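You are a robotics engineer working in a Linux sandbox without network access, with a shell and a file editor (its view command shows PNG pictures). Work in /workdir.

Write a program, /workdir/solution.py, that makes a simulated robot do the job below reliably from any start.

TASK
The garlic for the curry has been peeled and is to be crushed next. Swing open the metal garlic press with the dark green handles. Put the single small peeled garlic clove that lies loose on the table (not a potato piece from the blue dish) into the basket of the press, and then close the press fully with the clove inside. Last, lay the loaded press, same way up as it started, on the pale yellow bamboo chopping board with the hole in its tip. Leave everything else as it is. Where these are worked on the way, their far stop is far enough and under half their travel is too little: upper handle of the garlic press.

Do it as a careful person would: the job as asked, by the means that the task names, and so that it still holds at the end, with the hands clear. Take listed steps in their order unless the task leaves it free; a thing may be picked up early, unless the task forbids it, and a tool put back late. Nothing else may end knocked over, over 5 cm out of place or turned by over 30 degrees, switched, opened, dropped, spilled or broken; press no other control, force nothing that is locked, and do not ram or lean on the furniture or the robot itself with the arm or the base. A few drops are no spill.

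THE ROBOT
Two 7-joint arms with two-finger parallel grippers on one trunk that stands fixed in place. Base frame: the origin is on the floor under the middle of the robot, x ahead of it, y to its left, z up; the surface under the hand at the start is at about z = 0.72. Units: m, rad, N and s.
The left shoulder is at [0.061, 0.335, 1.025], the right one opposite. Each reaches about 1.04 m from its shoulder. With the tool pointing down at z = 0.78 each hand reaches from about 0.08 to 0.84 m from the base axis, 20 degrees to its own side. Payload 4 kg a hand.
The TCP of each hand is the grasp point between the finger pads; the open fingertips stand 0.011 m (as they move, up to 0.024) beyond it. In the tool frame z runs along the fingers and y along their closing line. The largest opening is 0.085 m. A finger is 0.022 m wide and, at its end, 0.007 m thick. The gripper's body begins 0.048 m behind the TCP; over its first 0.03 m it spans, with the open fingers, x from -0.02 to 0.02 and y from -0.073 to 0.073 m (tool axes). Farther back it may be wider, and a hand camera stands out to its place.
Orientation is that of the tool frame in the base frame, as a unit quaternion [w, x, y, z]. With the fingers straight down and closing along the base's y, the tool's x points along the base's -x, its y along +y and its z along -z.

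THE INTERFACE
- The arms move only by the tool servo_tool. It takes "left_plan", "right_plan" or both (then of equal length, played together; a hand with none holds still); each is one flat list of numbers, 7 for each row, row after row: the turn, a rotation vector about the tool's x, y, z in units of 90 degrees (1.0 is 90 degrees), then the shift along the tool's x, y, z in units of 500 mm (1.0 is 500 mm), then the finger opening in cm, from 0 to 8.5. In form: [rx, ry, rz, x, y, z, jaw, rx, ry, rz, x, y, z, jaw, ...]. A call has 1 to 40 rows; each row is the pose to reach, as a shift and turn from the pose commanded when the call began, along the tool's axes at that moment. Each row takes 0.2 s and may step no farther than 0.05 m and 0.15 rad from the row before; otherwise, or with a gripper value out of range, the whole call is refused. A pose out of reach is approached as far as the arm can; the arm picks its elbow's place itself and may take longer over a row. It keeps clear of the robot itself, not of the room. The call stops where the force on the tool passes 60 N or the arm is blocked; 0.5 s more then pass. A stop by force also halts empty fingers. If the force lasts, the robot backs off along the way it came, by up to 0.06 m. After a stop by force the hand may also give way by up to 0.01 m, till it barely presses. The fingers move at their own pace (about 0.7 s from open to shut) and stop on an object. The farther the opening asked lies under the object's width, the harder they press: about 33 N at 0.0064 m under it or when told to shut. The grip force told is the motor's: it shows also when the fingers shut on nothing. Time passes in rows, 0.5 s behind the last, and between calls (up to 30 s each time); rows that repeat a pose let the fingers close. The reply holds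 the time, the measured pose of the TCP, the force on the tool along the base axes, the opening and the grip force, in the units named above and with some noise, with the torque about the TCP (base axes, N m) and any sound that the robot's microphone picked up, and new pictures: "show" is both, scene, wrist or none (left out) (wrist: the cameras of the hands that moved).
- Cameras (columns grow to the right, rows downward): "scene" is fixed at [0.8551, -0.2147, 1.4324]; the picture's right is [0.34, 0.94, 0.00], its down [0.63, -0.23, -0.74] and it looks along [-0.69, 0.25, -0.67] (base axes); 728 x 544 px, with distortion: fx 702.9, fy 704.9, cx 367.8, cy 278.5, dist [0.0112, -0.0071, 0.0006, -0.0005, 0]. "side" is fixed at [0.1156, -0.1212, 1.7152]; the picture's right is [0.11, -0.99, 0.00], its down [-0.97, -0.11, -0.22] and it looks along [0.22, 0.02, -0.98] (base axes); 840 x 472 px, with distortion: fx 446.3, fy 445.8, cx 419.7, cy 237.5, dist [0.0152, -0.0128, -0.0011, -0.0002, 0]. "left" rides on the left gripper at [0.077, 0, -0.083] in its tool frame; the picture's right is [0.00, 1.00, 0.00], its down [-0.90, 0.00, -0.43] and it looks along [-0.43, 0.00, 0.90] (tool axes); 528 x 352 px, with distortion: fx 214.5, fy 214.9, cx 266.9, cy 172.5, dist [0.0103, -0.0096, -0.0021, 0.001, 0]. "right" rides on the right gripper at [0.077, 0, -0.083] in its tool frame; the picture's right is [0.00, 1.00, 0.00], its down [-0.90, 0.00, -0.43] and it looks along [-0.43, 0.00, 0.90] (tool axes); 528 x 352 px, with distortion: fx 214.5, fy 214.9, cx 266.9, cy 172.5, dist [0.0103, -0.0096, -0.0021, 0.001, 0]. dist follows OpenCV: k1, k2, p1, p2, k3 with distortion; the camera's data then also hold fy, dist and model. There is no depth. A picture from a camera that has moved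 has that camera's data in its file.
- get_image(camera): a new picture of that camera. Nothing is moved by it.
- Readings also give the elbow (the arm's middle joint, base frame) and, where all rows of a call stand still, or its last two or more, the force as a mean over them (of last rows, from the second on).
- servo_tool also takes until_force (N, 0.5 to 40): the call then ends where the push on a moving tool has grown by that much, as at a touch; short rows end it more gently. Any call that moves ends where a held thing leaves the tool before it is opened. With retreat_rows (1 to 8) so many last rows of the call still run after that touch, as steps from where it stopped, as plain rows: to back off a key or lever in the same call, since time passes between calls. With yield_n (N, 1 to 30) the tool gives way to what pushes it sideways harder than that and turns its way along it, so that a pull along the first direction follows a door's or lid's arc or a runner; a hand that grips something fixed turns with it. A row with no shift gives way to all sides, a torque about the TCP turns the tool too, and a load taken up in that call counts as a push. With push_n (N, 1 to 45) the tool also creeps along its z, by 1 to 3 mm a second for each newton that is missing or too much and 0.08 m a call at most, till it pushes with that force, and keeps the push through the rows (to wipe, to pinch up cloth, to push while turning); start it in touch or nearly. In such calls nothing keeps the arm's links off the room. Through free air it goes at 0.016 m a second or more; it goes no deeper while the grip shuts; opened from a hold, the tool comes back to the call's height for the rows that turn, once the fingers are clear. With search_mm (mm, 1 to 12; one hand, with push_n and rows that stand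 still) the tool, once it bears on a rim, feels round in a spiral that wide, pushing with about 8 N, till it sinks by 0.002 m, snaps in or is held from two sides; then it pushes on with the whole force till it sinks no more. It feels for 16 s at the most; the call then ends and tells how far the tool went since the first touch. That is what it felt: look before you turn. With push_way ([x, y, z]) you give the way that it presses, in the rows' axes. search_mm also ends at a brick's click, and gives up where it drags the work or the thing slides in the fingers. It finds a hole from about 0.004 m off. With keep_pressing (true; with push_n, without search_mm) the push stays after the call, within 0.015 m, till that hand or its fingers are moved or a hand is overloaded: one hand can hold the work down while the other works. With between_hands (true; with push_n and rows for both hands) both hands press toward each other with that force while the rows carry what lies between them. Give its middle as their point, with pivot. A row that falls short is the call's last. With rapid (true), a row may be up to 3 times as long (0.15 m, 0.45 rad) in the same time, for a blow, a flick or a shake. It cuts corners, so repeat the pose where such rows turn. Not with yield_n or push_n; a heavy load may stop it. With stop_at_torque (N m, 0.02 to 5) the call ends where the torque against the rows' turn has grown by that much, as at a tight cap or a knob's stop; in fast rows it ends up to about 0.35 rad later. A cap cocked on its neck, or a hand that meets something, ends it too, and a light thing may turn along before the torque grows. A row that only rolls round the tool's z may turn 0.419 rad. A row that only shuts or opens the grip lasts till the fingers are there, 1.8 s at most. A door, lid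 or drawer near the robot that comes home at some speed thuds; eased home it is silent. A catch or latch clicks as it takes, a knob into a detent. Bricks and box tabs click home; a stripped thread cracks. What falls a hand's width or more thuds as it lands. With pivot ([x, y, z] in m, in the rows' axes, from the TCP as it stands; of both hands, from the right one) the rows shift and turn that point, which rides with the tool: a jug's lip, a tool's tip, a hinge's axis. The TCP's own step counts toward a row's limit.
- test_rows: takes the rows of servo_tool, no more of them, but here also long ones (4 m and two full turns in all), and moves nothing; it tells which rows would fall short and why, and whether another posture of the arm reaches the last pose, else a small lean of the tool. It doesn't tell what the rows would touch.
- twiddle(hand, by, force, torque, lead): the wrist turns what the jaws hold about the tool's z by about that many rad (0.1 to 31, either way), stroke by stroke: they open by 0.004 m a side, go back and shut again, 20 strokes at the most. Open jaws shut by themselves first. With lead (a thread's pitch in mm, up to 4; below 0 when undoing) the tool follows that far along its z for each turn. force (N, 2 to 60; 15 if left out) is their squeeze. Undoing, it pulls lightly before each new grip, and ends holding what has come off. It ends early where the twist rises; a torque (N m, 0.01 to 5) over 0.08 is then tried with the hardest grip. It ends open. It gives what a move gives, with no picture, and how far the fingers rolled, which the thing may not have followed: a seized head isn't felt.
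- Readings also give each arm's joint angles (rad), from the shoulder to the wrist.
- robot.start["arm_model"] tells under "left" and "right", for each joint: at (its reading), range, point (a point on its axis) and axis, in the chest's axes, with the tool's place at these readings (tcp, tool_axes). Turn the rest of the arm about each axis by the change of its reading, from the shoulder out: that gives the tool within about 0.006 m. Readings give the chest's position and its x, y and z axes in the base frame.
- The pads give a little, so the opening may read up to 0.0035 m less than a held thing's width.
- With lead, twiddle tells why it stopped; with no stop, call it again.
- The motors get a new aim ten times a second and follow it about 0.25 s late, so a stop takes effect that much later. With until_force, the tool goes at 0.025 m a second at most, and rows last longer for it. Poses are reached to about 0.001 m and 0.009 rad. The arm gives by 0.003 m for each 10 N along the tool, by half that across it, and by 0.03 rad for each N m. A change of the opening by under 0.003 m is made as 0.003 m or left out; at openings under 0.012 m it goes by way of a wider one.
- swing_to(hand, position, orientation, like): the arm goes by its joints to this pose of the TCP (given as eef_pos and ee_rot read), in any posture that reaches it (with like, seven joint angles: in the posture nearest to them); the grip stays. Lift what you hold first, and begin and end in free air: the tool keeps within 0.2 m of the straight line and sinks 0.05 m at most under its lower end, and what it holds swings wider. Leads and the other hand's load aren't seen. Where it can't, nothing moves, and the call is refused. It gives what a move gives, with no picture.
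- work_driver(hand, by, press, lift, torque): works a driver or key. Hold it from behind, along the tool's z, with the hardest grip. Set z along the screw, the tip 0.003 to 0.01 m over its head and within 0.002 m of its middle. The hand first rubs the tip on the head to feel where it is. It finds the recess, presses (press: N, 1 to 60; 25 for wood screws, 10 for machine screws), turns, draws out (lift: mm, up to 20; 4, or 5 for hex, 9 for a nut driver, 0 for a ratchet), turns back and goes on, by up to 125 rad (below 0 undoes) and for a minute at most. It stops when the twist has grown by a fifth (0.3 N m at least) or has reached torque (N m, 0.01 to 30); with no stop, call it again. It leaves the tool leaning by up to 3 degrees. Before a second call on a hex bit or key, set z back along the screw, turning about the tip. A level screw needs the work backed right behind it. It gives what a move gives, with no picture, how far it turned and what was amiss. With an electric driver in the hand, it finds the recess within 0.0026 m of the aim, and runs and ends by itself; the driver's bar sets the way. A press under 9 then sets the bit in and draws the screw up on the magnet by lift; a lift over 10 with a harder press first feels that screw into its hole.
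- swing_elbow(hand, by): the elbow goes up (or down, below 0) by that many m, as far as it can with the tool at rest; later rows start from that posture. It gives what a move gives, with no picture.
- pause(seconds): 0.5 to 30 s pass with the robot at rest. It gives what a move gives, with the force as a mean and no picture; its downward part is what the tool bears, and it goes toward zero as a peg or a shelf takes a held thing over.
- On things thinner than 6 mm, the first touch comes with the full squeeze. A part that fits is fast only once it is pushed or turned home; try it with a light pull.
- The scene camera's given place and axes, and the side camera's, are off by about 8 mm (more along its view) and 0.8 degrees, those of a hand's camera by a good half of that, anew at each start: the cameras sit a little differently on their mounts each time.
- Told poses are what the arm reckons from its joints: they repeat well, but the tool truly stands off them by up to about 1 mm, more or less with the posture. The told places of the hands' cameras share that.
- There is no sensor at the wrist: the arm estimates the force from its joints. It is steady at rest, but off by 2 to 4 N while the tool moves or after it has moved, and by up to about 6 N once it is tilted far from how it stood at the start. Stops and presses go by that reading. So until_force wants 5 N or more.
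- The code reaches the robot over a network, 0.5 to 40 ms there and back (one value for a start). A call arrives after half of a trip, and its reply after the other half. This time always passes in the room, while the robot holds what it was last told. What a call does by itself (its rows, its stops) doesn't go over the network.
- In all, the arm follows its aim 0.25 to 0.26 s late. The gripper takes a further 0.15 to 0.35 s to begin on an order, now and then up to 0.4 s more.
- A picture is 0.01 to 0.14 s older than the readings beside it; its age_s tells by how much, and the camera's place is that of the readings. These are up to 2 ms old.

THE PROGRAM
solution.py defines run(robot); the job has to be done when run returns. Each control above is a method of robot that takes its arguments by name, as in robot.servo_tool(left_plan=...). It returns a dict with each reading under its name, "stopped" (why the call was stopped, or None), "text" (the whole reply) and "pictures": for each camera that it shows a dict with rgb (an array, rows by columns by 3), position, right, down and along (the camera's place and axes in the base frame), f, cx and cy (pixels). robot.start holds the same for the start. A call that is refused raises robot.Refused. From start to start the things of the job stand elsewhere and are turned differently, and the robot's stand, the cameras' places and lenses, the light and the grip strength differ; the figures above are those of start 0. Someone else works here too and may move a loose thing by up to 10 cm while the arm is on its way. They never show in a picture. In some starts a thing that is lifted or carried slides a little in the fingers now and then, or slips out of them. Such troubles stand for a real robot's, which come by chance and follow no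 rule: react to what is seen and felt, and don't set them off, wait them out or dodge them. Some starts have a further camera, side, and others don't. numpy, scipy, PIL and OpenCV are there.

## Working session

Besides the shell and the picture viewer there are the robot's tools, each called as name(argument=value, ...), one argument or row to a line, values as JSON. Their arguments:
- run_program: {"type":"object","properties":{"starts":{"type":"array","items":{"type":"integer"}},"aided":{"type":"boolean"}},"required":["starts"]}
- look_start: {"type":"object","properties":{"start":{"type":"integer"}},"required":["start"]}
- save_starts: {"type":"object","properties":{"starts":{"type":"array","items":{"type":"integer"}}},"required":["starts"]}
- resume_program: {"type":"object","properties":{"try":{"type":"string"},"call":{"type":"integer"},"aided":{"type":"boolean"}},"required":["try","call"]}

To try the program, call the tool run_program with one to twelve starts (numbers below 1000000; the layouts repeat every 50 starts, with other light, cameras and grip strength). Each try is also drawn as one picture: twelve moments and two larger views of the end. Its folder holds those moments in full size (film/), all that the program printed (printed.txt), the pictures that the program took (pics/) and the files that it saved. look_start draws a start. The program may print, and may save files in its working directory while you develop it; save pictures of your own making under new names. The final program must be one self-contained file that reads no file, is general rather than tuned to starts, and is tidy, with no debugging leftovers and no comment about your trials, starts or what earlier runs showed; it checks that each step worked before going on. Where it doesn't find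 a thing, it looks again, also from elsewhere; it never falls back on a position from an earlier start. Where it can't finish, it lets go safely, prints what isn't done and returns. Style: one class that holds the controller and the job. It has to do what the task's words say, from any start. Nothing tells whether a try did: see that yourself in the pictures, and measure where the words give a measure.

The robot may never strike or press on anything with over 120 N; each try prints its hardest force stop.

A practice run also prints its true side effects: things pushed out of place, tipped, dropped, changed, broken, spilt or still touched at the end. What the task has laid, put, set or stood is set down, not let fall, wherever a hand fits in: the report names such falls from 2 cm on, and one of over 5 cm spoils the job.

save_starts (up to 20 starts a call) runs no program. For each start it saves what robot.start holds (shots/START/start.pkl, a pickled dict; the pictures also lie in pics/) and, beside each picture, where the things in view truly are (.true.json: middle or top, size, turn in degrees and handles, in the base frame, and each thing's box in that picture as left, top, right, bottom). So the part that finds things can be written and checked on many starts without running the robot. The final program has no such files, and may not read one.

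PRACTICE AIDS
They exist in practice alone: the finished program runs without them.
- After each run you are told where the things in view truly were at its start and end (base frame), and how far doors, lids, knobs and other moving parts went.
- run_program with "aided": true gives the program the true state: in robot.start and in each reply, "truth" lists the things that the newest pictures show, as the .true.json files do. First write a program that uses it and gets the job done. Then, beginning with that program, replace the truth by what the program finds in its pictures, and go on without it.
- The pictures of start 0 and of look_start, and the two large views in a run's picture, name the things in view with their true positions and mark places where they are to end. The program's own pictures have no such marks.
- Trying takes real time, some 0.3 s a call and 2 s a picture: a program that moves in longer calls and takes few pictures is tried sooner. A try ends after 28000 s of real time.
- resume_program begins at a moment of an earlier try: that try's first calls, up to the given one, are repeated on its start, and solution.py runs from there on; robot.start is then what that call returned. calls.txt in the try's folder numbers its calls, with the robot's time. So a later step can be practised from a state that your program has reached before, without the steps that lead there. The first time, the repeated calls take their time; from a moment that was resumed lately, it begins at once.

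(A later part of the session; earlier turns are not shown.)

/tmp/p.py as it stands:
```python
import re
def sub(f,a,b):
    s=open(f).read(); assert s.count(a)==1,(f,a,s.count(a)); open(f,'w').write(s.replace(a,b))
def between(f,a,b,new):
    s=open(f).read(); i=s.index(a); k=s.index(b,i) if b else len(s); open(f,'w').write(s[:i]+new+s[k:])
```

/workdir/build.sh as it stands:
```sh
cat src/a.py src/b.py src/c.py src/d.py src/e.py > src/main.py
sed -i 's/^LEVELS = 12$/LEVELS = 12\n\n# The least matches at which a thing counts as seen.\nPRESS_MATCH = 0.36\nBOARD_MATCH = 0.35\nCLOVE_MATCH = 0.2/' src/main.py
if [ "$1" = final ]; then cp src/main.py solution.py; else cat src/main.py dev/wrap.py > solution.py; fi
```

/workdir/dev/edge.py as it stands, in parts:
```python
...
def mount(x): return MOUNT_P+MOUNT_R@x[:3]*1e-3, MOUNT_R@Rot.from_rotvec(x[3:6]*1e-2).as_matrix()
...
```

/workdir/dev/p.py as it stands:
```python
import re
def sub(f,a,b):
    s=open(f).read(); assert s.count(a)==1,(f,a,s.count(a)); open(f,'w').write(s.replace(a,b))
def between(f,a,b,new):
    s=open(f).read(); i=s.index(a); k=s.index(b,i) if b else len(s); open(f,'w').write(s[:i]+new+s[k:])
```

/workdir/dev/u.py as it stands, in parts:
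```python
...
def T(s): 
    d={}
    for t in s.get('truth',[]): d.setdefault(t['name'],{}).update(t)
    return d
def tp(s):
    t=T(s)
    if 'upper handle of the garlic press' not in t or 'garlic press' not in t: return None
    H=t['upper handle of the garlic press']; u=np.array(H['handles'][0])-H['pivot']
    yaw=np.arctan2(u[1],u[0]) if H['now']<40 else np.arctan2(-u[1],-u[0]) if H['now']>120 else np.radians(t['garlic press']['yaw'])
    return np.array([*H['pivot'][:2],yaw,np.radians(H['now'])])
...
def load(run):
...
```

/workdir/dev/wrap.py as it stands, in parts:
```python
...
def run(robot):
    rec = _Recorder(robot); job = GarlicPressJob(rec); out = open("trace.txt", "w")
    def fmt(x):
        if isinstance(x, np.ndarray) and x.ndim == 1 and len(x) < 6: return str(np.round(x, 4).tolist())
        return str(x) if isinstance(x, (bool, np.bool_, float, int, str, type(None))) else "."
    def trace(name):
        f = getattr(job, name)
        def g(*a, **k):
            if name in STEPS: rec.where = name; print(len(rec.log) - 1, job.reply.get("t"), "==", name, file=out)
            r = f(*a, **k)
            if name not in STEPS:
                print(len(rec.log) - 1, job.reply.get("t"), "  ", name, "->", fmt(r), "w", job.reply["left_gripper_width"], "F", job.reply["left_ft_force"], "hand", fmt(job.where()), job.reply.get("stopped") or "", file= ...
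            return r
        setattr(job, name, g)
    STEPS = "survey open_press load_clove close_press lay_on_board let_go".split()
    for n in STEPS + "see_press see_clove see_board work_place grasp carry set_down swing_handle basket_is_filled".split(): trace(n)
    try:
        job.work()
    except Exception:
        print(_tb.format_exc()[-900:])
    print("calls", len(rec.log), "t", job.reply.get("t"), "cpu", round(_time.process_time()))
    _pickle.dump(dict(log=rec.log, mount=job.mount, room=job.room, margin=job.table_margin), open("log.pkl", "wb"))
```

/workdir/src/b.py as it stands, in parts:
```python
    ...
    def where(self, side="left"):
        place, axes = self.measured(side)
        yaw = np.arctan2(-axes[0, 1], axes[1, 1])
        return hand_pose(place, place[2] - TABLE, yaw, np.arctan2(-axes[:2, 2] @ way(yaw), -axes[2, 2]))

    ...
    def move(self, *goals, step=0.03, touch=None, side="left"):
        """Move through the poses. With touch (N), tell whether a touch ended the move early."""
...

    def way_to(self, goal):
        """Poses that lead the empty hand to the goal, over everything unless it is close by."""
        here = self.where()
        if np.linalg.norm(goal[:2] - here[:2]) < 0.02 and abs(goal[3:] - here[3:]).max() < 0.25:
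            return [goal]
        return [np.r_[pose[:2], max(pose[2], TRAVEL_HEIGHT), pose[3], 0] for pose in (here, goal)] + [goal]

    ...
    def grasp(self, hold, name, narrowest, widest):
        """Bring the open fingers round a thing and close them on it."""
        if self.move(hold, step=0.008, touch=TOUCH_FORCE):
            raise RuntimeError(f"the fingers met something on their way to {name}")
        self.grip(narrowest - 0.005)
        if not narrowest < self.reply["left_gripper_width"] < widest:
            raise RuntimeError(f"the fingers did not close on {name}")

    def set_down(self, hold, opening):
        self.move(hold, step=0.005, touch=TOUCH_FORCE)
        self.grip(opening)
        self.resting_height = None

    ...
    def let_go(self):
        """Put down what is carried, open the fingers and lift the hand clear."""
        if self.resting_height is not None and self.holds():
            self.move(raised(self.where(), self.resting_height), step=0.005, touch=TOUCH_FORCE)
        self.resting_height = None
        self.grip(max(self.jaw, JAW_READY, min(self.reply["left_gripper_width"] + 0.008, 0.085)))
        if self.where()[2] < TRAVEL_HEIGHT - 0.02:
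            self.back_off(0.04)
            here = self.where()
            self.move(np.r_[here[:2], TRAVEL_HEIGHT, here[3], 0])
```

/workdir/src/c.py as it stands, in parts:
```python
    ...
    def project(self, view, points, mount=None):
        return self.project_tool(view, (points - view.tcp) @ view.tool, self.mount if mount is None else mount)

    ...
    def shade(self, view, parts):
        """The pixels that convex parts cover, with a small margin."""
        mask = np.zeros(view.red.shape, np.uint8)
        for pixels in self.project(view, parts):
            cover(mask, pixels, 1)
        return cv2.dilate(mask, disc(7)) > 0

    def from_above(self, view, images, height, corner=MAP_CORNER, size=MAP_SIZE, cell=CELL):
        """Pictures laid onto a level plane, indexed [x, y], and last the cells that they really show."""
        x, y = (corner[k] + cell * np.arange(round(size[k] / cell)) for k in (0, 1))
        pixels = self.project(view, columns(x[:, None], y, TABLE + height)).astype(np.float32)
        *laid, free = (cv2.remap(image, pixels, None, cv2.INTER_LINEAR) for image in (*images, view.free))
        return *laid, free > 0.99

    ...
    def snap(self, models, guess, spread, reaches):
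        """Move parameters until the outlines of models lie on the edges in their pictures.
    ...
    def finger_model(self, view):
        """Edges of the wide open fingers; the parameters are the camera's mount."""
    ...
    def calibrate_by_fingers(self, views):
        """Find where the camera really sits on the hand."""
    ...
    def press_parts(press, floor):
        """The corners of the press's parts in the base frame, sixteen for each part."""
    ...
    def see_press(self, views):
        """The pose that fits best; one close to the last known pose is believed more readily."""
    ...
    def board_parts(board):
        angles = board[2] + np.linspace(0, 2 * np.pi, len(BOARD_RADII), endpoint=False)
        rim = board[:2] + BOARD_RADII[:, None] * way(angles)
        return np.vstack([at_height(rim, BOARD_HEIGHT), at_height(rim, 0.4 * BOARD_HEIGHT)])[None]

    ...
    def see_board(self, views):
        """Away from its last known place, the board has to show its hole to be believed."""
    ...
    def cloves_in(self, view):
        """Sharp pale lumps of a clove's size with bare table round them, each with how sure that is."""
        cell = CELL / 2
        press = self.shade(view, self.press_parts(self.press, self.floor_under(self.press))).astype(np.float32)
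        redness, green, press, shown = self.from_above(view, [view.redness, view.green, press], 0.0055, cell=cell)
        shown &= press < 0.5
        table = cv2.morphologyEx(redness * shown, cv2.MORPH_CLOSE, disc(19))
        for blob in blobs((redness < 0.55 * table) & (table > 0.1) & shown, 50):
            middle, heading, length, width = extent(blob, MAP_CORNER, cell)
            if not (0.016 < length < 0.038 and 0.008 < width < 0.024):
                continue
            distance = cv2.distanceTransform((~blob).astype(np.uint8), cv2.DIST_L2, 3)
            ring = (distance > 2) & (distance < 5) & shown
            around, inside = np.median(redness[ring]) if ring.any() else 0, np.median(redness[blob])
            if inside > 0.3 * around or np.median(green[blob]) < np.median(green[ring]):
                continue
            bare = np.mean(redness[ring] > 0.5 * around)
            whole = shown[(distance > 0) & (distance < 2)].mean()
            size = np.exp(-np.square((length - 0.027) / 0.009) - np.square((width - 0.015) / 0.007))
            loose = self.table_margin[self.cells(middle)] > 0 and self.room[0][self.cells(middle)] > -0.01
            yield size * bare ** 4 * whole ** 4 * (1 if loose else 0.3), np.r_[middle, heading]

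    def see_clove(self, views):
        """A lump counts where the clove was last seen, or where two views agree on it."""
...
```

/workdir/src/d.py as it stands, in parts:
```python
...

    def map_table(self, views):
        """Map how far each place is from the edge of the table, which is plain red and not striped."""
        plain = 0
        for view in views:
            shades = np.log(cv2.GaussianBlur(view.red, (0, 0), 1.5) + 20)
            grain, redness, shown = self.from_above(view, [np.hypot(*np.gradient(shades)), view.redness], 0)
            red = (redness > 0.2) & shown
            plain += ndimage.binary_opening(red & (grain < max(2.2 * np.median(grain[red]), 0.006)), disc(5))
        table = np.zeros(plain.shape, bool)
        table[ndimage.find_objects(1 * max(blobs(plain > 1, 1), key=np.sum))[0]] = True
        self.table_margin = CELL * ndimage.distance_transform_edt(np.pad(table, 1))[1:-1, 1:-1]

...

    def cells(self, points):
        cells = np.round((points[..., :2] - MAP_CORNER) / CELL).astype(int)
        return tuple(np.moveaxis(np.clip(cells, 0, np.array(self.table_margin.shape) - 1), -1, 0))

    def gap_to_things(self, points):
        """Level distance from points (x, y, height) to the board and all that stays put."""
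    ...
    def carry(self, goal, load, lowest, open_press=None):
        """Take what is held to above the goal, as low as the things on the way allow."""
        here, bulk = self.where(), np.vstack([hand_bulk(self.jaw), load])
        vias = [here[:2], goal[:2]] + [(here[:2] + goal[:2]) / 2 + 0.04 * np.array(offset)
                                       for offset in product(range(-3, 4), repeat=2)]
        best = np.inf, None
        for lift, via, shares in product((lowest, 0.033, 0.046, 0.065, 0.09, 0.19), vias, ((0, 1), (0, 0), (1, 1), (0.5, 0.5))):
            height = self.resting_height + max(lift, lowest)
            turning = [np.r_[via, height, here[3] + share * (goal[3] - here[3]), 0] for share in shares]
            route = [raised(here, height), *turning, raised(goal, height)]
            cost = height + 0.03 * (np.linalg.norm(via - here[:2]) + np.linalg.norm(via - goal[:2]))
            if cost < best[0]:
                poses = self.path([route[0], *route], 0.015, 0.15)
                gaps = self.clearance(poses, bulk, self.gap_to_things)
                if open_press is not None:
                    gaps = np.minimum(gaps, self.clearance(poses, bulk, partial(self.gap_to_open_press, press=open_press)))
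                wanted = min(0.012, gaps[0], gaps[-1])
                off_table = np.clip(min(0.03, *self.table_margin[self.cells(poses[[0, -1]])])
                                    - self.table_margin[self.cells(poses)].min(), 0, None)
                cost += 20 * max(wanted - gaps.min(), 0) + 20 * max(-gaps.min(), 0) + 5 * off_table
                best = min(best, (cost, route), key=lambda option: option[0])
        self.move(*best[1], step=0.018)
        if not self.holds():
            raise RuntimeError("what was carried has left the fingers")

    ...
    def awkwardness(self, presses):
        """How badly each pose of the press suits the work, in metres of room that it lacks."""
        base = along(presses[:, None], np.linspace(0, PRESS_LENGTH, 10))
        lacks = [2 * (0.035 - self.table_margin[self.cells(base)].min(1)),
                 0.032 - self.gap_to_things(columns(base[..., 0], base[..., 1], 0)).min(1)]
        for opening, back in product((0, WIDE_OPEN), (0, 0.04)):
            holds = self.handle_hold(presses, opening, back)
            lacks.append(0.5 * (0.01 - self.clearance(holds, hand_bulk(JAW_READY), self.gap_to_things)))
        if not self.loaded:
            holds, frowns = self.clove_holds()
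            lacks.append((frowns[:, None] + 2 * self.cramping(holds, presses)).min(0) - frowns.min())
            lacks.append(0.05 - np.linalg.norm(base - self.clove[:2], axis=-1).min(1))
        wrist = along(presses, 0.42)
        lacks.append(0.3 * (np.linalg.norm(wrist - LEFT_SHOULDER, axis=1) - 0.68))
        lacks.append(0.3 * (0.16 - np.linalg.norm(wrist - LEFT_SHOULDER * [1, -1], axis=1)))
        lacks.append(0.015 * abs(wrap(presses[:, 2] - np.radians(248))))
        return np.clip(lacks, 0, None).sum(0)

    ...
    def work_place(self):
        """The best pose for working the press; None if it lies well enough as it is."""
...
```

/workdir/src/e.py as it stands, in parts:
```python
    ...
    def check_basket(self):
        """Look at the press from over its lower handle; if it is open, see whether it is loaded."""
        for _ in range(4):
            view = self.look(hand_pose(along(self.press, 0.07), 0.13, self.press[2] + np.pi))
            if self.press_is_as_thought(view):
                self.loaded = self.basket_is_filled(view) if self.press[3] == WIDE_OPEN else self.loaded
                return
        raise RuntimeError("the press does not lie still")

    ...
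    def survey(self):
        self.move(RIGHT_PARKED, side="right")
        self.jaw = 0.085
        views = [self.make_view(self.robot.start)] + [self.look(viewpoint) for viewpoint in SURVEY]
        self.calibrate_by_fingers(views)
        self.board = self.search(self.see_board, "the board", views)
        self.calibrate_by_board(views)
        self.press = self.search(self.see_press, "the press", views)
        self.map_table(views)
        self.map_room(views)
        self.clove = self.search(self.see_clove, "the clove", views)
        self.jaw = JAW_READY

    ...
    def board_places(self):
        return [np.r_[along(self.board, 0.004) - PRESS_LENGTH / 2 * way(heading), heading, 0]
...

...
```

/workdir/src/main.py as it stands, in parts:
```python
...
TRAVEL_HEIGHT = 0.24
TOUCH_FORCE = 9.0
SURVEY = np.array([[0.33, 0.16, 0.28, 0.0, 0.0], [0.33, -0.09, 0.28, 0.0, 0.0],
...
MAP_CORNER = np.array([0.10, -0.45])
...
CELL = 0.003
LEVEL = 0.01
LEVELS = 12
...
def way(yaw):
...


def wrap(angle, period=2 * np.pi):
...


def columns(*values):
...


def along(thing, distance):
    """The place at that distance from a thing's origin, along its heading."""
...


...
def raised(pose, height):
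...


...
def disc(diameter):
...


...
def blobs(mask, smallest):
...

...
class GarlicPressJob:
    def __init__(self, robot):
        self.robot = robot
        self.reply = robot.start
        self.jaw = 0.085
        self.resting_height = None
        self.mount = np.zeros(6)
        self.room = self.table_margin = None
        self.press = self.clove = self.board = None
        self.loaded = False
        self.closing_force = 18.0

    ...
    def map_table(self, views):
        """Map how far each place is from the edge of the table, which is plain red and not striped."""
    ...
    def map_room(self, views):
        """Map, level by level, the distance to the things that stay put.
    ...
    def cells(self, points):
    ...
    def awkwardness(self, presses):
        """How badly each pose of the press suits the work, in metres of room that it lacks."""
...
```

```bash
cd /workdir; cat > dev/calib.py <<'E'
exec(open('dev/u.py').read())
for run in sys.argv[1:]:
    j,L,V=load(run); own=j.mount.copy(); j.mount=np.zeros(6); j.calibrate_by_fingers(V[:5]); f=j.mount.copy()
    models=[j.finger_model(v) for v in V[:5]]
    for s,v in zip(L,V):
        t=tp(s)
        if t is None or (abs(t[3])>.01 and t[3]<2.17): continue
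        fl=T(s)['upper handle of the garlic press']['pivot'][2]-.75
        if abs(fl)>.001 and abs(fl-.01)>.001: continue
        models.append((v.glow,partial(lambda v,t,fl,m:j.project(v,j.press_parts(t,fl),m),v,t,fl),partial(j.silhouette,v)))
    m=j.snap(models,f,[.005]*3+[.02]*3,(5,4,3,2,2))
    print(run[-8:],len(models),'fingers',f*1e3,'own',own*1e3,'truth',m*1e3)
E
python3 dev/calib.py runs/023_start0; python3 - <<'E'
import pickle,numpy as np
L=pickle.load(open('/workdir/runs/023_start0/log.pkl','rb'))['log']
for i in (19,20,21,66,67): print(i,L[i]['call'],np.round(L[i]['kw'].get('left_plan',[]),4).tolist()[:28],L[i]['stopped'],L[i]['left_eef_pos'],L[i]['left_ft_force'],L[i]['t'])
E
```

```text
3_start0 23 fingers [ 5.3 -1.7 -6.2  0.1  2.6  6.8] own [ 3.9 -2.5 -6.  -7.3 14.   9.6] truth [ 3.9 -2.5 -6.2 -6.3 14.1  7.8]
19 servo_tool [0.0033, 0.0, 0.0, 0.0001, 0.0001, -0.0199, 1.2, 0.0033, 0.0, 0.0, 0.0003, 0.0002, -0.0398, 1.2, 0.0033, -0.0043, 0.0, 0.0003, 0.0002, -0.0398, 1.2, 0.0035, -0.0041, -0.0777, 0.0003, 0.0002, -0.0398, 1.2] None [0.3427, 0.1511, 0.7693] [-1.9, 0.6, 0.3] 36.0
20 servo_tool [0.0, 0.0, 0.0005, 0.0002, 0.0003, 0.0087, 1.2, 0.0, 0.0, 0.0009, 0.0005, 0.0006, 0.0175, 1.2, 0.0, 0.0, 0.0014, 0.0007, 0.0009, 0.0262, 1.2, 0.0, 0.0, 0.0018, 0.0009, 0.0012, 0.0349, 1.2] stopped in row 2 (left hand): the force on the tool changed by as much as was asked; the commanded pose now lies on the row's line, as far along as the tool got [0.343, 0.151, 0.769] [0.3, 2.0, -1.2] 36.9
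21 servo_tool [0.0, 0.0, 0.0, 0.0, 0.0, 0.0, 3.4] None [0.3431, 0.1511, 0.769] [0.1, 2.3, -0.9] 38.0
66 servo_tool [-0.0009, -0.0004, 0.0002, 0.0001, 0.0, 0.01, 1.2, -0.0009, -0.0007, 0.0004, 0.0003, 0.0, 0.02, 1.2, -0.0009, -0.0011, 0.0006, 0.0004, 0.0, 0.03, 1.2, -0.0009, -0.0014, 0.0008, 0.0005, 0.0, 0.0399, 1.2] stopped in row 12 (left hand): the force on the tool changed by as much as was asked; the commanded pose now lies on the row's line, as far along as the tool got [0.4764, 0.1802, 0.7599] [-0.6, 0.0, 1.8] 132.4
67 servo_tool [0.0, 0.0, 0.0, 0.0, 0.0, 0.0, 3.4] None [0.4764, 0.1802, 0.7599] [-0.7, -0.4, 1.6] 133.5
```

```bash
cd /workdir; cat > /tmp/a.py <<'E'
exec(open('dev/p.py').read())
b='src/b.py'
sub(b,'''    def way_to(''','''    def feel_to(self, goal, step):
        """Move slowly to the goal; tell whether something was in the way.

        The arm's own friction can pass for a touch, so a stop counts only if its force lasts.
        """
        unloaded = np.array(self.reply["left_ft_force"])
        for _ in range(4):
            if not self.move(goal, step=step, touch=TOUCH_FORCE):
                return False
            if np.linalg.norm(self.reply["left_ft_force"] - unloaded) > 0.7 * TOUCH_FORCE:
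                break
        return True

    def way_to(''')
sub(b,'self.move(hold, step=0.008, touch=TOUCH_FORCE)','self.feel_to(hold, 0.008)')
sub(b,'self.move(hold, step=0.005, touch=TOUCH_FORCE)','self.feel_to(hold, 0.004)')
sub(b,'self.move(raised(self.where(), self.resting_height), step=0.005, touch=TOUCH_FORCE)','self.feel_to(raised(self.where(), self.resting_height), 0.004)')
sub('src/a.py','TOUCH_FORCE = 9.0','TOUCH_FORCE = 11.0')
sub('src/e.py','along(self.press, 0.07), 0.13,','along(self.press, 0.04), 0.16,')
E
python3 /tmp/a.py; bash build.sh; cat > /tmp/a.py <<'E'
exec(open('dev/u.py').read())
j,L,V=load('runs/023_start0'); W=V[:5]; j.board=j.see_board(W); j.press=j.see_press(W); j.map_table(W); j.map_room(W); j.clove=j.see_clove(W)
h=(j.room<0).sum(0); im=cv2.applyColorMap((h*20).astype(np.uint8),cv2.COLORMAP_VIRIDIS); im[j.table_margin==0]=40
px=lambda p:tuple(int(a) for a in j.cells(p)[::-1])
cv2.line(im,px(j.press),px(along(j.press,.18)),(0,0,255),2); cv2.circle(im,px(j.clove),3,(255,255,255),-1); cv2.circle(im,px(j.board),29,(0,255,255),1)
for w in [np.array([.37,.25,4.45,0])]+j.board_places(): cv2.line(im,px(w),px(along(w,.18)),(0,255,0),1)
cv2.imwrite('/tmp/m.png',cv2.resize(im,None,fx=2.5,fy=2.5))
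oc=np.clip
def clip(a,*k):
    if isinstance(a,list): print(oc(np.array(a),0,None).T*1e3)
    return oc(a,*k)
np.clip=clip
j.awkwardness(np.array([[.37,.25,4.45,0],[.38,.10,4.36,0],[.37,.15,4.36,0],[.40,.08,4.25,0],[.42,.08,4.25,0]]))
for i in (60,65,70):
    print([ (t['name'],t.get('pivot')) for t in pickle.load(open('runs/023_start0/log.pkl','rb'))['log'][i]['truth'] if 'upper' in t['name']])
E
python3 /tmp/a.py
```

```text
[[ 0.   6.4  0.   0.   0.   0.   0.   0.   0.   0.   1.8]
 [ 0.   0.  29.1 34.   0.   0.   0.   0.   0.   0.   0.5]
 [ 0.  11.4 12.1 20.4  0.   0.   0.   0.   0.   0.   0.5]
 [ 0.   0.  29.5 39.2  0.   0.   0.   0.   0.   1.   1.2]
 [ 0.   0.6 37.9 31.   0.   1.   0.   0.   0.   0.   1.2]]
[('upper handle of the garlic press', [0.37, 0.255, 0.75])]
[('upper handle of the garlic press', [0.432, 0.273, 0.814])]
[('upper handle of the garlic press', [0.434, 0.272, 0.761])]
```

View /tmp/m.png

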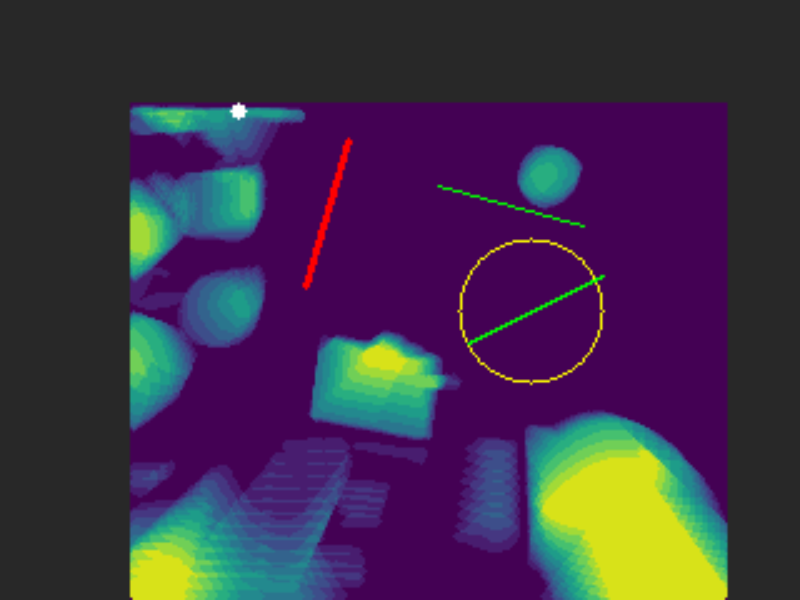

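```bash
cd /workdir; cat > /tmp/a.py <<'E'
exec(open('dev/p.py').read())
between('src/d.py','    def map_room','    def cells','''    def map_room(self, views):
        """Map, level by level, the distance to the things that stay put.

        A point is free if some view shows the red table, the press or the board right through it.
        Above the highest level at which the views agree on a place's colours it is free as well.
        """
        job_things = self.press_parts(self.press, 0), self.board_parts(self.board)
        laid = []
        for view in views:
            patches = blobs(ndimage.binary_opening(view.redness > 0.2, disc(5)), 600)
            through = np.any(patches + [self.shade(view, parts) for parts in job_things], 0).astype(np.float32)
            laid.append([self.from_above(view, [through, view.red, view.green], level * LEVEL) for level in range(LEVELS)])
        through, red, green, shown = np.moveaxis(np.array(laid), 2, 0)
        taken = ~((through * shown > 0.5).any(0) | (self.table_margin == 0))
        count = np.maximum(shown.sum(0), 1)
        discord = sum((np.square(colour - (colour * shown).sum(0) / count) * shown).sum(0) for colour in (red, green))
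        discord = np.sqrt(ndimage.uniform_filter(discord / np.maximum(count - 1, 1), (1, 7, 7)) + 1)
        agreeing = taken & (discord < np.where(taken, discord, np.inf).min(0) + 8)
        tops = ndimage.median_filter((agreeing * np.arange(LEVELS)[:, None, None]).max(0), 7)
        self.room = np.ones((LEVELS + 1, *tops.shape))
        for level in range(LEVELS):
            things = blobs(ndimage.binary_opening(taken[level] & (level <= ndimage.maximum_filter(tops, 5))), 70)
            if things:
                inside = np.any(things, 0)
                self.room[level] = CELL * (ndimage.distance_transform_edt(~inside) - ndimage.distance_transform_edt(inside))

''')
E
python3 /tmp/a.py; bash build.sh; cat > dev/t5.py <<'E'
exec(open('dev/u.py').read())
ims=[]
for run in sys.argv[1:]:
    j,L,V=load(run); W=V[:4] if '020_' in run else V[:5]; t0=time.time()
    j.board=j.see_board(W); j.press=j.see_press(W); j.map_table(W); j.map_room(W); j.clove=j.see_clove(W)
    if j.clove is None: print('no clove'); j.clove=np.zeros(3)
    j.can_swing=lambda p:True; j.reply=L[0]; w=j.work_place()
    h=(j.room<0).sum(0); im=cv2.applyColorMap((h*20).astype(np.uint8),cv2.COLORMAP_VIRIDIS); im[j.table_margin==0]=40
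    px=lambda p:tuple(int(a) for a in j.cells(p)[::-1])
    cv2.line(im,px(j.press),px(along(j.press,.18)),(0,0,255),2); cv2.circle(im,px(j.clove),3,(255,255,255),-1); cv2.circle(im,px(j.board),29,(0,255,255),1)
    if w is not None: cv2.line(im,px(w),px(along(w,.18)),(0,255,0),2)
    ims.append(im); o=j.board[:2]-[.471,.189]
    print(run[-8:],None if w is None else (w*[1e3,1e3,57.3,1],j.awkwardness(w[None])*1e3),{k:int(h[j.cells(np.array(p)+o+np.mgrid[-.03:.031:.003,-.03:.031:.003].reshape(2,-1).T)].max()) for k,p in dict(onion=(.303,.21),tray=(.345,-.19),black=(.47,-.185),white=(.39,-.325),box=(.55,.03)).items()},round(time.time()-t0,1))
while len(ims)%3: ims.append(ims[0]*0)
cv2.imwrite('/tmp/m.png',cv2.resize(np.vstack([np.hstack(ims[i:i+3]) for i in range(0,len(ims),3)]),None,fx=1.2,fy=1.2))
E
python3 dev/t5.py runs/023_start0 runs/020_start{2,8,11,23,36}
```

```text
3_start0 (array([370., 250., 255.,   0.]), array([8.2])) {'onion': 7, 'tray': 5, 'black': 6, 'white': 0, 'box': 12} 2.5
0_start2 (array([400., 110., 240.,   0.]), array([4.4])) {'onion': 8, 'tray': 3, 'black': 6, 'white': 11, 'box': 10} 1.9
0_start8 (array([370., 290., 255.,   0.]), array([13.1])) {'onion': 8, 'tray': 12, 'black': 6, 'white': 12, 'box': 12} 1.7
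_start11 (array([420., 130., 250.,   0.]), array([0.5])) {'onion': 9, 'tray': 9, 'black': 6, 'white': 11, 'box': 12} 1.7
_start23 (array([390., 160., 245.,   0.]), array([0.8])) {'onion': 9, 'tray': 8, 'black': 5, 'white': 0, 'box': 11} 1.7
_start36 (array([390., 160., 245.,   0.]), array([0.8])) {'onion': 7, 'tray': 6, 'black': 5, 'white': 12, 'box': 11} 1.7
```

View /tmp/m.png

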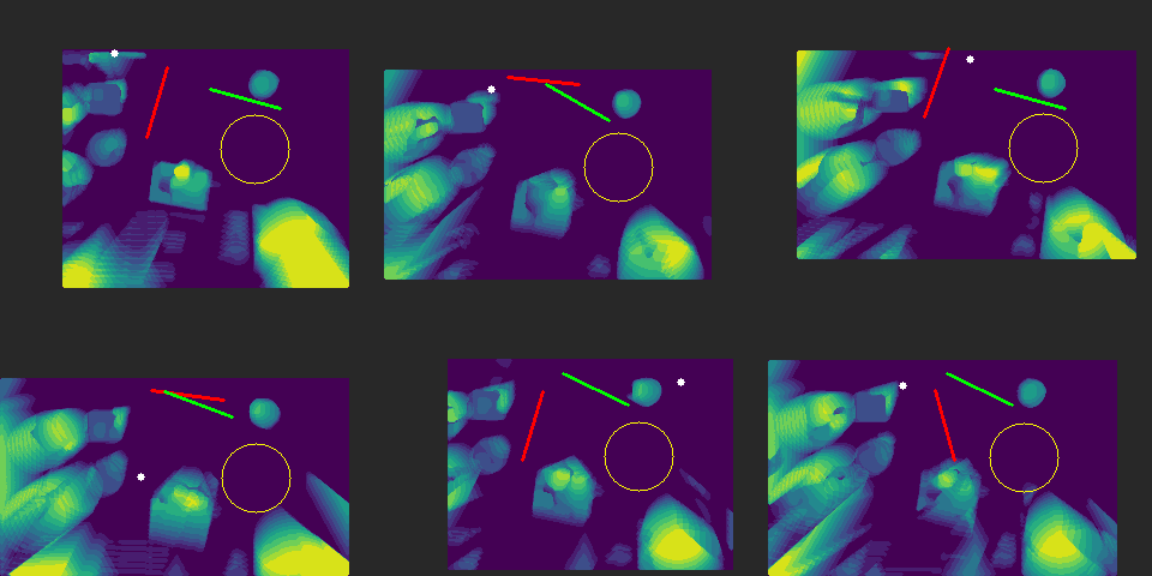

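```bash
cd /workdir; cat > /tmp/a.py <<'E'
exec(open('dev/p.py').read())
d='src/d.py'
between(d,'    def map_table','        plain = 0','''    def find_table_edge(self, views):
        """Where the table begins: it is plain red, and the floor before it is striped."""
''')
between(d,'        table = np.zeros(plain.shape, bool)','    def map_room','''        self.table_edge = MAP_CORNER[0] + CELL * np.argwhere(max(blobs(plain > 1, 1), key=np.sum))[:, 0].min()

''')
sub(d,'''        taken = ~((through * shown > 0.5).any(0) | (self.table_margin == 0))
''','''        taken = ~(through * shown > 0.5).any(0)
        taken[:, :int((self.table_edge - MAP_CORNER[0]) / CELL) + 2] = False
        taken &= ndimage.binary_dilation(ndimage.binary_opening(taken[0], disc(3)), disc(5))
''')
sub(d,'''        discord = np.sqrt(ndimage.uniform_filter(discord / np.maximum(count - 1, 1), (1, 7, 7)) + 1)
        agreeing = taken & (discord < np.where(taken, discord, np.inf).min(0) + 8)
        tops = ndimage.median_filter((agreeing * np.arange(LEVELS)[:, None, None]).max(0), 7)
''','''        discord = np.sqrt(ndimage.uniform_filter(discord / np.maximum(count - 1, 1), (1, 9, 9)) + 1)
        agreeing = taken & (discord < discord.min(0) + 8)
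        tops = ndimage.median_filter((agreeing * np.arange(LEVELS)[:, None, None]).max(0), 7)
''')
sub(d,'''    def cells(self, points):
        cells = np.round((points[..., :2] - MAP_CORNER) / CELL).astype(int)
        return tuple(np.moveaxis(np.clip(cells, 0, np.array(self.table_margin.shape) - 1), -1, 0))
''','''    def cells(self, points):
        cells = np.round((points[..., :2] - MAP_CORNER) / CELL).astype(int)
        return tuple(np.moveaxis(np.clip(cells, 0, np.array(self.room.shape[1:]) - 1), -1, 0))
''')
sub(d,'''                off_table = np.clip(min(0.03, *self.table_margin[self.cells(poses[[0, -1]])])
                                    - self.table_margin[self.cells(poses)].min(), 0, None)
''','''                off_table = max(min(self.table_edge + 0.05, here[0], goal[0]) - via[0], 0)
''')
sub(d,'2 * (0.035 - self.table_margin[self.cells(base)].min(1)),\n                 0.032 - self.gap_to_things(columns(base[..., 0], base[..., 1], 0)).min(1)]','2 * (self.table_edge + 0.035 - base[..., 0].min(1)),\n                 1.5 * (0.036 - self.gap_to_things(columns(base[..., 0], base[..., 1], 0)).min(1))]')
sub(d,'lacks.append(0.5 * (0.01 - self.clearance','lacks.append(0.2 * (0.005 - self.clearance')
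sub('src/c.py','self.table_margin[self.cells(middle)] > 0','middle[0] > self.table_edge - 0.005')
sub('src/a.py','self.room = self.table_margin','self.room = self.table_edge')
sub('src/e.py','self.map_table(','self.find_table_edge(')
sub('dev/wrap.py','job.table_margin','job.table_edge')
sub('dev/t5.py','j.map_table(W)','j.find_table_edge(W)'); sub('dev/t5.py','im[j.table_margin==0]=40','im[:int((j.table_edge-.1)/CELL)]=40')
E
python3 /tmp/a.py; bash build.sh; python3 dev/t5.py runs/023_start0 runs/020_start{2,8,11,23,36}
```

```text
3_start0 (array([370.,  80., 250.,   0.]), array([0.5])) {'onion': 7, 'tray': 5, 'black': 6, 'white': 12, 'box': 12} 2.6
0_start2 (array([380.,  80., 250.,   0.]), array([0.5])) {'onion': 7, 'tray': 3, 'black': 5, 'white': 11, 'box': 9} 1.9
0_start8 (array([470., 110., 250.,   0.]), array([0.5])) {'onion': 7, 'tray': 10, 'black': 5, 'white': 12, 'box': 12} 1.7
_start11 (array([430.,  90., 250.,   0.]), array([0.5])) {'onion': 8, 'tray': 3, 'black': 6, 'white': 10, 'box': 12} 1.8
_start23 (array([380.,  80., 250.,   0.]), array([0.5])) {'onion': 8, 'tray': 4, 'black': 4, 'white': 10, 'box': 10} 1.8
_start36 (array([380., 100., 250.,   0.]), array([0.5])) {'onion': 7, 'tray': 3, 'black': 4, 'white': 10, 'box': 10} 1.8
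```

View /tmp/m.png

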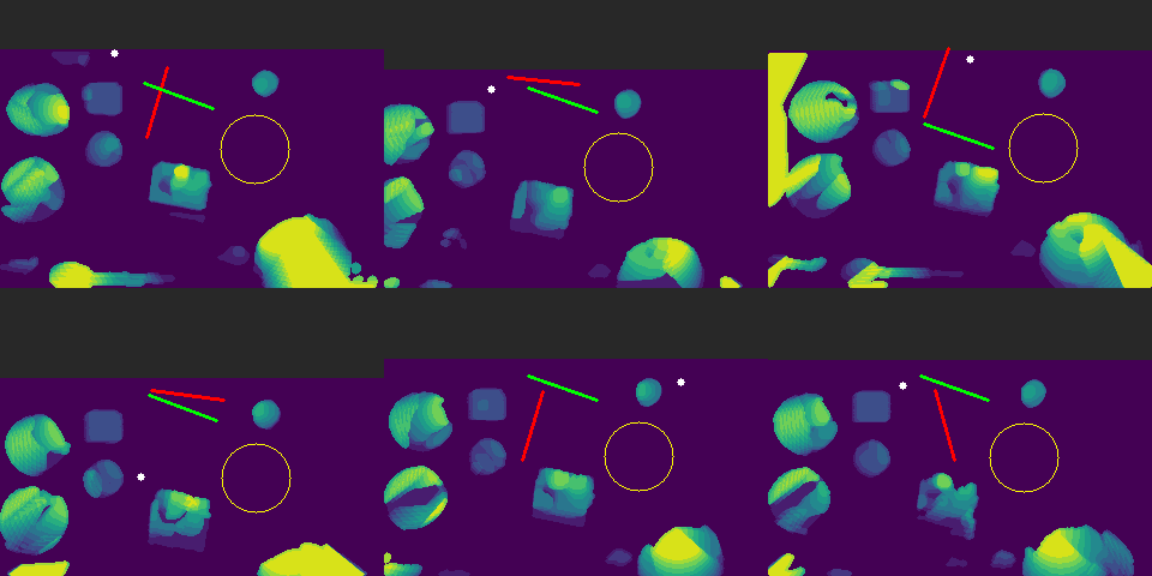

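```bash
cd /workdir; ls; ls runs | tail -8; cat build.sh; cat src/a.py src/b.py
```

```text
build.sh
dev
old
pics
runs
shots
solution.py
src
start0
020_start2
020_start23
020_start36
020_start8
021_start0
021_start2
022_start0
023_start0
cat src/a.py src/b.py src/c.py src/d.py src/e.py > src/main.py
sed -i 's/^LEVELS = 12$/LEVELS = 12\n\n# The least matches at which a thing counts as seen.\nPRESS_MATCH = 0.36\nBOARD_MATCH = 0.35\nCLOVE_MATCH = 0.2/' src/main.py
if [ "$1" = final ]; then cp src/main.py solution.py; else cat src/main.py dev/wrap.py > solution.py; fi
"""Open a garlic press, load it with a clove, close it and lay it on the chopping board.

The left arm does all the work and sees with its own hand camera. The press is first laid where
the arm can follow the whole swing of the upper handle with a firm grip. After each step the
program looks at the result and picks the next step from what it sees.

Heights are counted from the table top. A hand pose is (x, y, height, yaw, lean), a press pose is
(x, y, heading, opening) at its hinge, and the clove and the board each have (x, y, heading).
"""
from collections import Counter
from functools import partial
from itertools import product
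from types import SimpleNamespace

import cv2
import numpy as np
from scipy import ndimage
from scipy.spatial.transform import Rotation

# The robot. The hand camera's mount is in the tool frame; its axes are right, down and along.
TABLE = 0.72
LEFT_SHOULDER = np.array([0.061, 0.335])
RIGHT_PARKED = np.array([0.33, -0.52, 0.40, 0.0, 0.0])
YAW_MIDDLE, YAW_PLAY = 2.25, 2.45
MOUNT = np.array([0.0768, 0.0, -0.0827])
MOUNT_AXES = np.array([[0.0, -0.9026, -0.4305], [1.0, 0.0, 0.0], [0.0, -0.4305, 0.9026]])
JAW_READY = 0.034
TRAVEL_HEIGHT = 0.24
TOUCH_FORCE = 11.0
SURVEY = np.array([[0.33, 0.16, 0.28, 0.0, 0.0], [0.33, -0.09, 0.28, 0.0, 0.0],
                   [0.47, -0.07, 0.28, 3.1, 0.0], [0.47, 0.19, 0.28, 3.1, 0.0]])
SEARCH = np.array([[0.36, 0.26, 0.26, 1.6, 0.0], [0.52, 0.22, 0.26, 1.6, 0.0], [0.50, -0.02, 0.26, 1.6, 0.0],
                   [0.33, -0.18, 0.26, 1.6, 0.0], [0.30, 0.04, 0.22, 0.3, 0.0], [0.46, -0.12, 0.26, 0.0, 0.0],
                   [0.38, 0.02, 0.26, 3.9, 0.0]])

# The press. Its parts are (on the upper handle, from, to, half width, bottom, top, chamfer).
PARTS = [(True, 0.0875, 0.179, 0.011, 0.026, 0.038, 0.002),
         (False, 0.0875, 0.179, 0.011, 0.001, 0.013, 0.002),
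         (True, -0.0055, 0.0875, 0.0085, 0.027, 0.034, 0.001),
         (False, 0.049, 0.0875, 0.0085, 0.004, 0.010, 0.001),
         (False, 0.006, 0.049, 0.016, 0.002, 0.026, 0.0005)]
HINGE_HEIGHT = 0.030
PRESS_LENGTH = 0.179
SLEEVE_LENGTH = 0.0915
BASKET = 0.028
RIM_HEIGHT = 0.026
SHUT, AJAR, WIDE_OPEN = np.radians([5, 22, 125])
CARRY_GRIP = 0.102
HANDLE_GRIP = 0.14
HANDLE_LEAN = np.radians(50)

# The board is a round body that runs out into a tip; its radii go round from the tip.
BOARD_RADII = 0.001 * np.array([108, 104, 95, 89, 86, 84, 84, 84, 85, 85, 86, 87, 88, 88, 88, 87, 87, 86,
                                85, 85, 85, 85, 85, 85, 85, 85, 86, 86, 86, 86, 87, 88, 90, 92, 97, 105])
BOARD_HEIGHT = 0.010
BOARD_HOLE = 0.0905

# The part of the table that is mapped, and the heights at which free room is mapped.
MAP_CORNER = np.array([0.10, -0.45])
MAP_SIZE = np.array([0.72, 0.96])
CELL = 0.003
LEVEL = 0.01
LEVELS = 12


def way(yaw):
    return np.stack([np.cos(yaw), np.sin(yaw)], -1)


def wrap(angle, period=2 * np.pi):
    return (angle + period / 2) % period - period / 2


def columns(*values):
    return np.stack(np.broadcast_arrays(*values), -1).astype(float)


def along(thing, distance):
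    """The place at that distance from a thing's origin, along its heading."""
    return thing[..., :2] + np.asarray(distance)[..., None] * way(thing[..., 2])


def has_moved(before, now, length):
    ends = np.array([0, length])
    return np.linalg.norm(along(before, ends) - along(now, ends), axis=1).max() > 0.008


def at_height(place, height):
    return columns(place[..., 0], place[..., 1], TABLE + height)


def hand_pose(place, height, yaw, lean=0.0):
    return columns(place[..., 0], place[..., 1], height, YAW_MIDDLE + wrap(yaw - YAW_MIDDLE), lean)


def raised(pose, height):
    return np.r_[pose[:2], height, pose[3:]]


def yaw_is_usable(pose):
    return abs(pose[..., 3] - YAW_MIDDLE) < YAW_PLAY


def tool_axes(pose):
    """Fingers down, leant about their closing line; the camera is on the side away from the yaw."""
    return Rotation.from_euler("ZY", pose[..., 3:]).as_matrix() @ np.diag([-1.0, 1.0, -1.0])


def finger_reach(opening):
    """How far the fingertips stand beyond the TCP; they run on links, so it varies."""
    def link(width):
        return np.sqrt(0.05715 ** 2 - (width / 2 - 0.0053) ** 2)
    return 0.011 + link(opening) - link(0.085)


def hand_bulk(opening):
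    """The underside of the hand as discs (x, y, z, radius) in the tool frame."""
    side = [(0.005, opening / 2 + 0.001, 0.024, 0.008), (-0.005, opening / 2 + 0.001, 0.024, 0.008),
            (0.0, opening / 2 + 0.016, -0.015, 0.014), (0.0, 0.048, -0.048, 0.02)]
    middle = [(0.0, 0.0, -0.048, 0.037), (0.08, 0.0, -0.075, 0.022), (0.045, 0.0, -0.075, 0.025),
              (-0.035, 0.0, -0.075, 0.022), (0.03, 0.0, -0.13, 0.055), (0.0, 0.0, -0.13, 0.055)]
    return np.vstack([side, np.array(side) * [1, -1, 1, 1], middle])


def sample(image, pixels):
    return ndimage.map_coordinates(image, [pixels[..., 1], pixels[..., 0]], order=1, mode="nearest")


def disc(diameter):
    return cv2.getStructuringElement(cv2.MORPH_ELLIPSE, (diameter, diameter))


def cover(mask, pixels, value):
    hull = cv2.convexHull(np.round(np.clip(pixels, -4000, 4000)).astype(np.int32))
    cv2.fillConvexPoly(mask, hull, value)


def blobs(mask, smallest):
    labels, _ = ndimage.label(mask)
    return [labels == label for label in np.flatnonzero(np.bincount(labels.ravel()) >= smallest) if label]


def extent(blob, corner, cell):
    """Middle, heading, length and width of a blob in a picture that is laid onto the table."""
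    places = corner + np.argwhere(blob) * cell
    axes = np.linalg.eigh(np.cov(places.T))[1][:, ::-1]
    low, high = (places @ axes).min(0), (places @ axes).max(0)
    return axes @ (low + high) / 2, np.arctan2(axes[1, 0], axes[0, 0]), *(high - low + cell)


class GarlicPressJob:
    def __init__(self, robot):
        self.robot = robot
        self.reply = robot.start
        self.jaw = 0.085
        self.resting_height = None
        self.mount = np.zeros(6)
        self.room = self.table_edge = None
        self.press = self.clove = self.board = None
        self.loaded = False
        self.closing_force = 18.0

    # ------------------------------------------------------------------ moving

    def measured(self, side="left"):
        w, x, y, z = self.reply[side + "_ee_rot"]
        return np.array(self.reply[side + "_eef_pos"]), Rotation.from_quat([x, y, z, w]).as_matrix()

    def where(self, side="left"):
        place, axes = self.measured(side)
        yaw = np.arctan2(-axes[0, 1], axes[1, 1])
        return hand_pose(place, place[2] - TABLE, yaw, np.arctan2(-axes[:2, 2] @ way(yaw), -axes[2, 2]))

    @staticmethod
    def path(poses, step, twist=0.13):
        between = []
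        for start, end in zip(poses, poses[1:]):
            change = end - start
            count = max(np.linalg.norm(change[:3]) / step, np.linalg.norm(change[3:]) / twist, 1)
            between.extend(np.linspace(start, end, int(np.ceil(count)) + 1)[1:])
        return np.array(between)

    def rows(self, poses, side="left"):
        place, axes = self.measured(side)
        turns = Rotation.from_matrix(axes.T @ tool_axes(poses)).as_rotvec() / (np.pi / 2)
        shifts = (at_height(poses, poses[:, 2]) - place) @ axes / 0.5
        return np.c_[turns, shifts, np.full(len(poses), 100 * self.jaw)].ravel().tolist()

    def move(self, *goals, step=0.03, touch=None, side="left"):
        """Move through the poses. With touch (N), tell whether a touch ended the move early."""
        poses = self.path([self.where(side), *goals], step)
        for start in range(0, len(poses), 39):
            part = poses[start:start + 39]
            order = {side + "_plan": self.rows(np.vstack([part, part[-1]]), side)}
            self.reply = self.robot.servo_tool(**order, **({"until_force": touch} if touch else {}))
            if self.reply["stopped"] and touch:
                return True
            if self.reply["stopped"]:
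                raise RuntimeError(f"the arm stopped: {self.reply['stopped']}")
            if np.linalg.norm(self.where(side)[:3] - part[-1, :3]) > 0.015:
                raise RuntimeError("the arm fell short of its aim")
        return False

    def feel_to(self, goal, step):
        """Move slowly to the goal; tell whether something was in the way.

        The arm's own friction can pass for a touch, so a stop counts only if its force lasts.
        """
        unloaded = np.array(self.reply["left_ft_force"])
        for _ in range(4):
            if not self.move(goal, step=step, touch=TOUCH_FORCE):
                return False
            if np.linalg.norm(self.reply["left_ft_force"] - unloaded) > 0.7 * TOUCH_FORCE:
                break
        return True

    def way_to(self, goal):
        """Poses that lead the empty hand to the goal, over everything unless it is close by."""
        here = self.where()
        if np.linalg.norm(goal[:2] - here[:2]) < 0.02 and abs(goal[3:] - here[3:]).max() < 0.25:
            return [goal]
        return [np.r_[pose[:2], max(pose[2], TRAVEL_HEIGHT), pose[3], 0] for pose in (here, goal)] + [goal]

    def grip(self, opening):
        self.jaw = opening
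        self.reply = self.robot.servo_tool(left_plan=[0.0] * 6 + [100 * opening])

    def holds(self):
        return self.reply["left_gripper_width"] > self.jaw + 0.002

    def grasp(self, hold, name, narrowest, widest):
        """Bring the open fingers round a thing and close them on it."""
        if self.feel_to(hold, 0.008):
            raise RuntimeError(f"the fingers met something on their way to {name}")
        self.grip(narrowest - 0.005)
        if not narrowest < self.reply["left_gripper_width"] < widest:
            raise RuntimeError(f"the fingers did not close on {name}")

    def set_down(self, hold, opening):
        self.feel_to(hold, 0.004)
        self.grip(opening)
        self.resting_height = None

    def back_off(self, distance):
        here = self.where()
        self.move(here - distance * np.r_[tool_axes(here)[:, 2], 0, 0], step=0.015)

    def let_go(self):
        """Put down what is carried, open the fingers and lift the hand clear."""
        if self.resting_height is not None and self.holds():
            self.feel_to(raised(self.where(), self.resting_height), 0.004)
        self.resting_height = None
        self.grip(max(self.jaw, JAW_READY, min(self.reply["left_gripper_width"] + 0.008, 0.085)))
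        if self.where()[2] < TRAVEL_HEIGHT - 0.02:
            self.back_off(0.04)
            here = self.where()
            self.move(np.r_[here[:2], TRAVEL_HEIGHT, here[3], 0])
```

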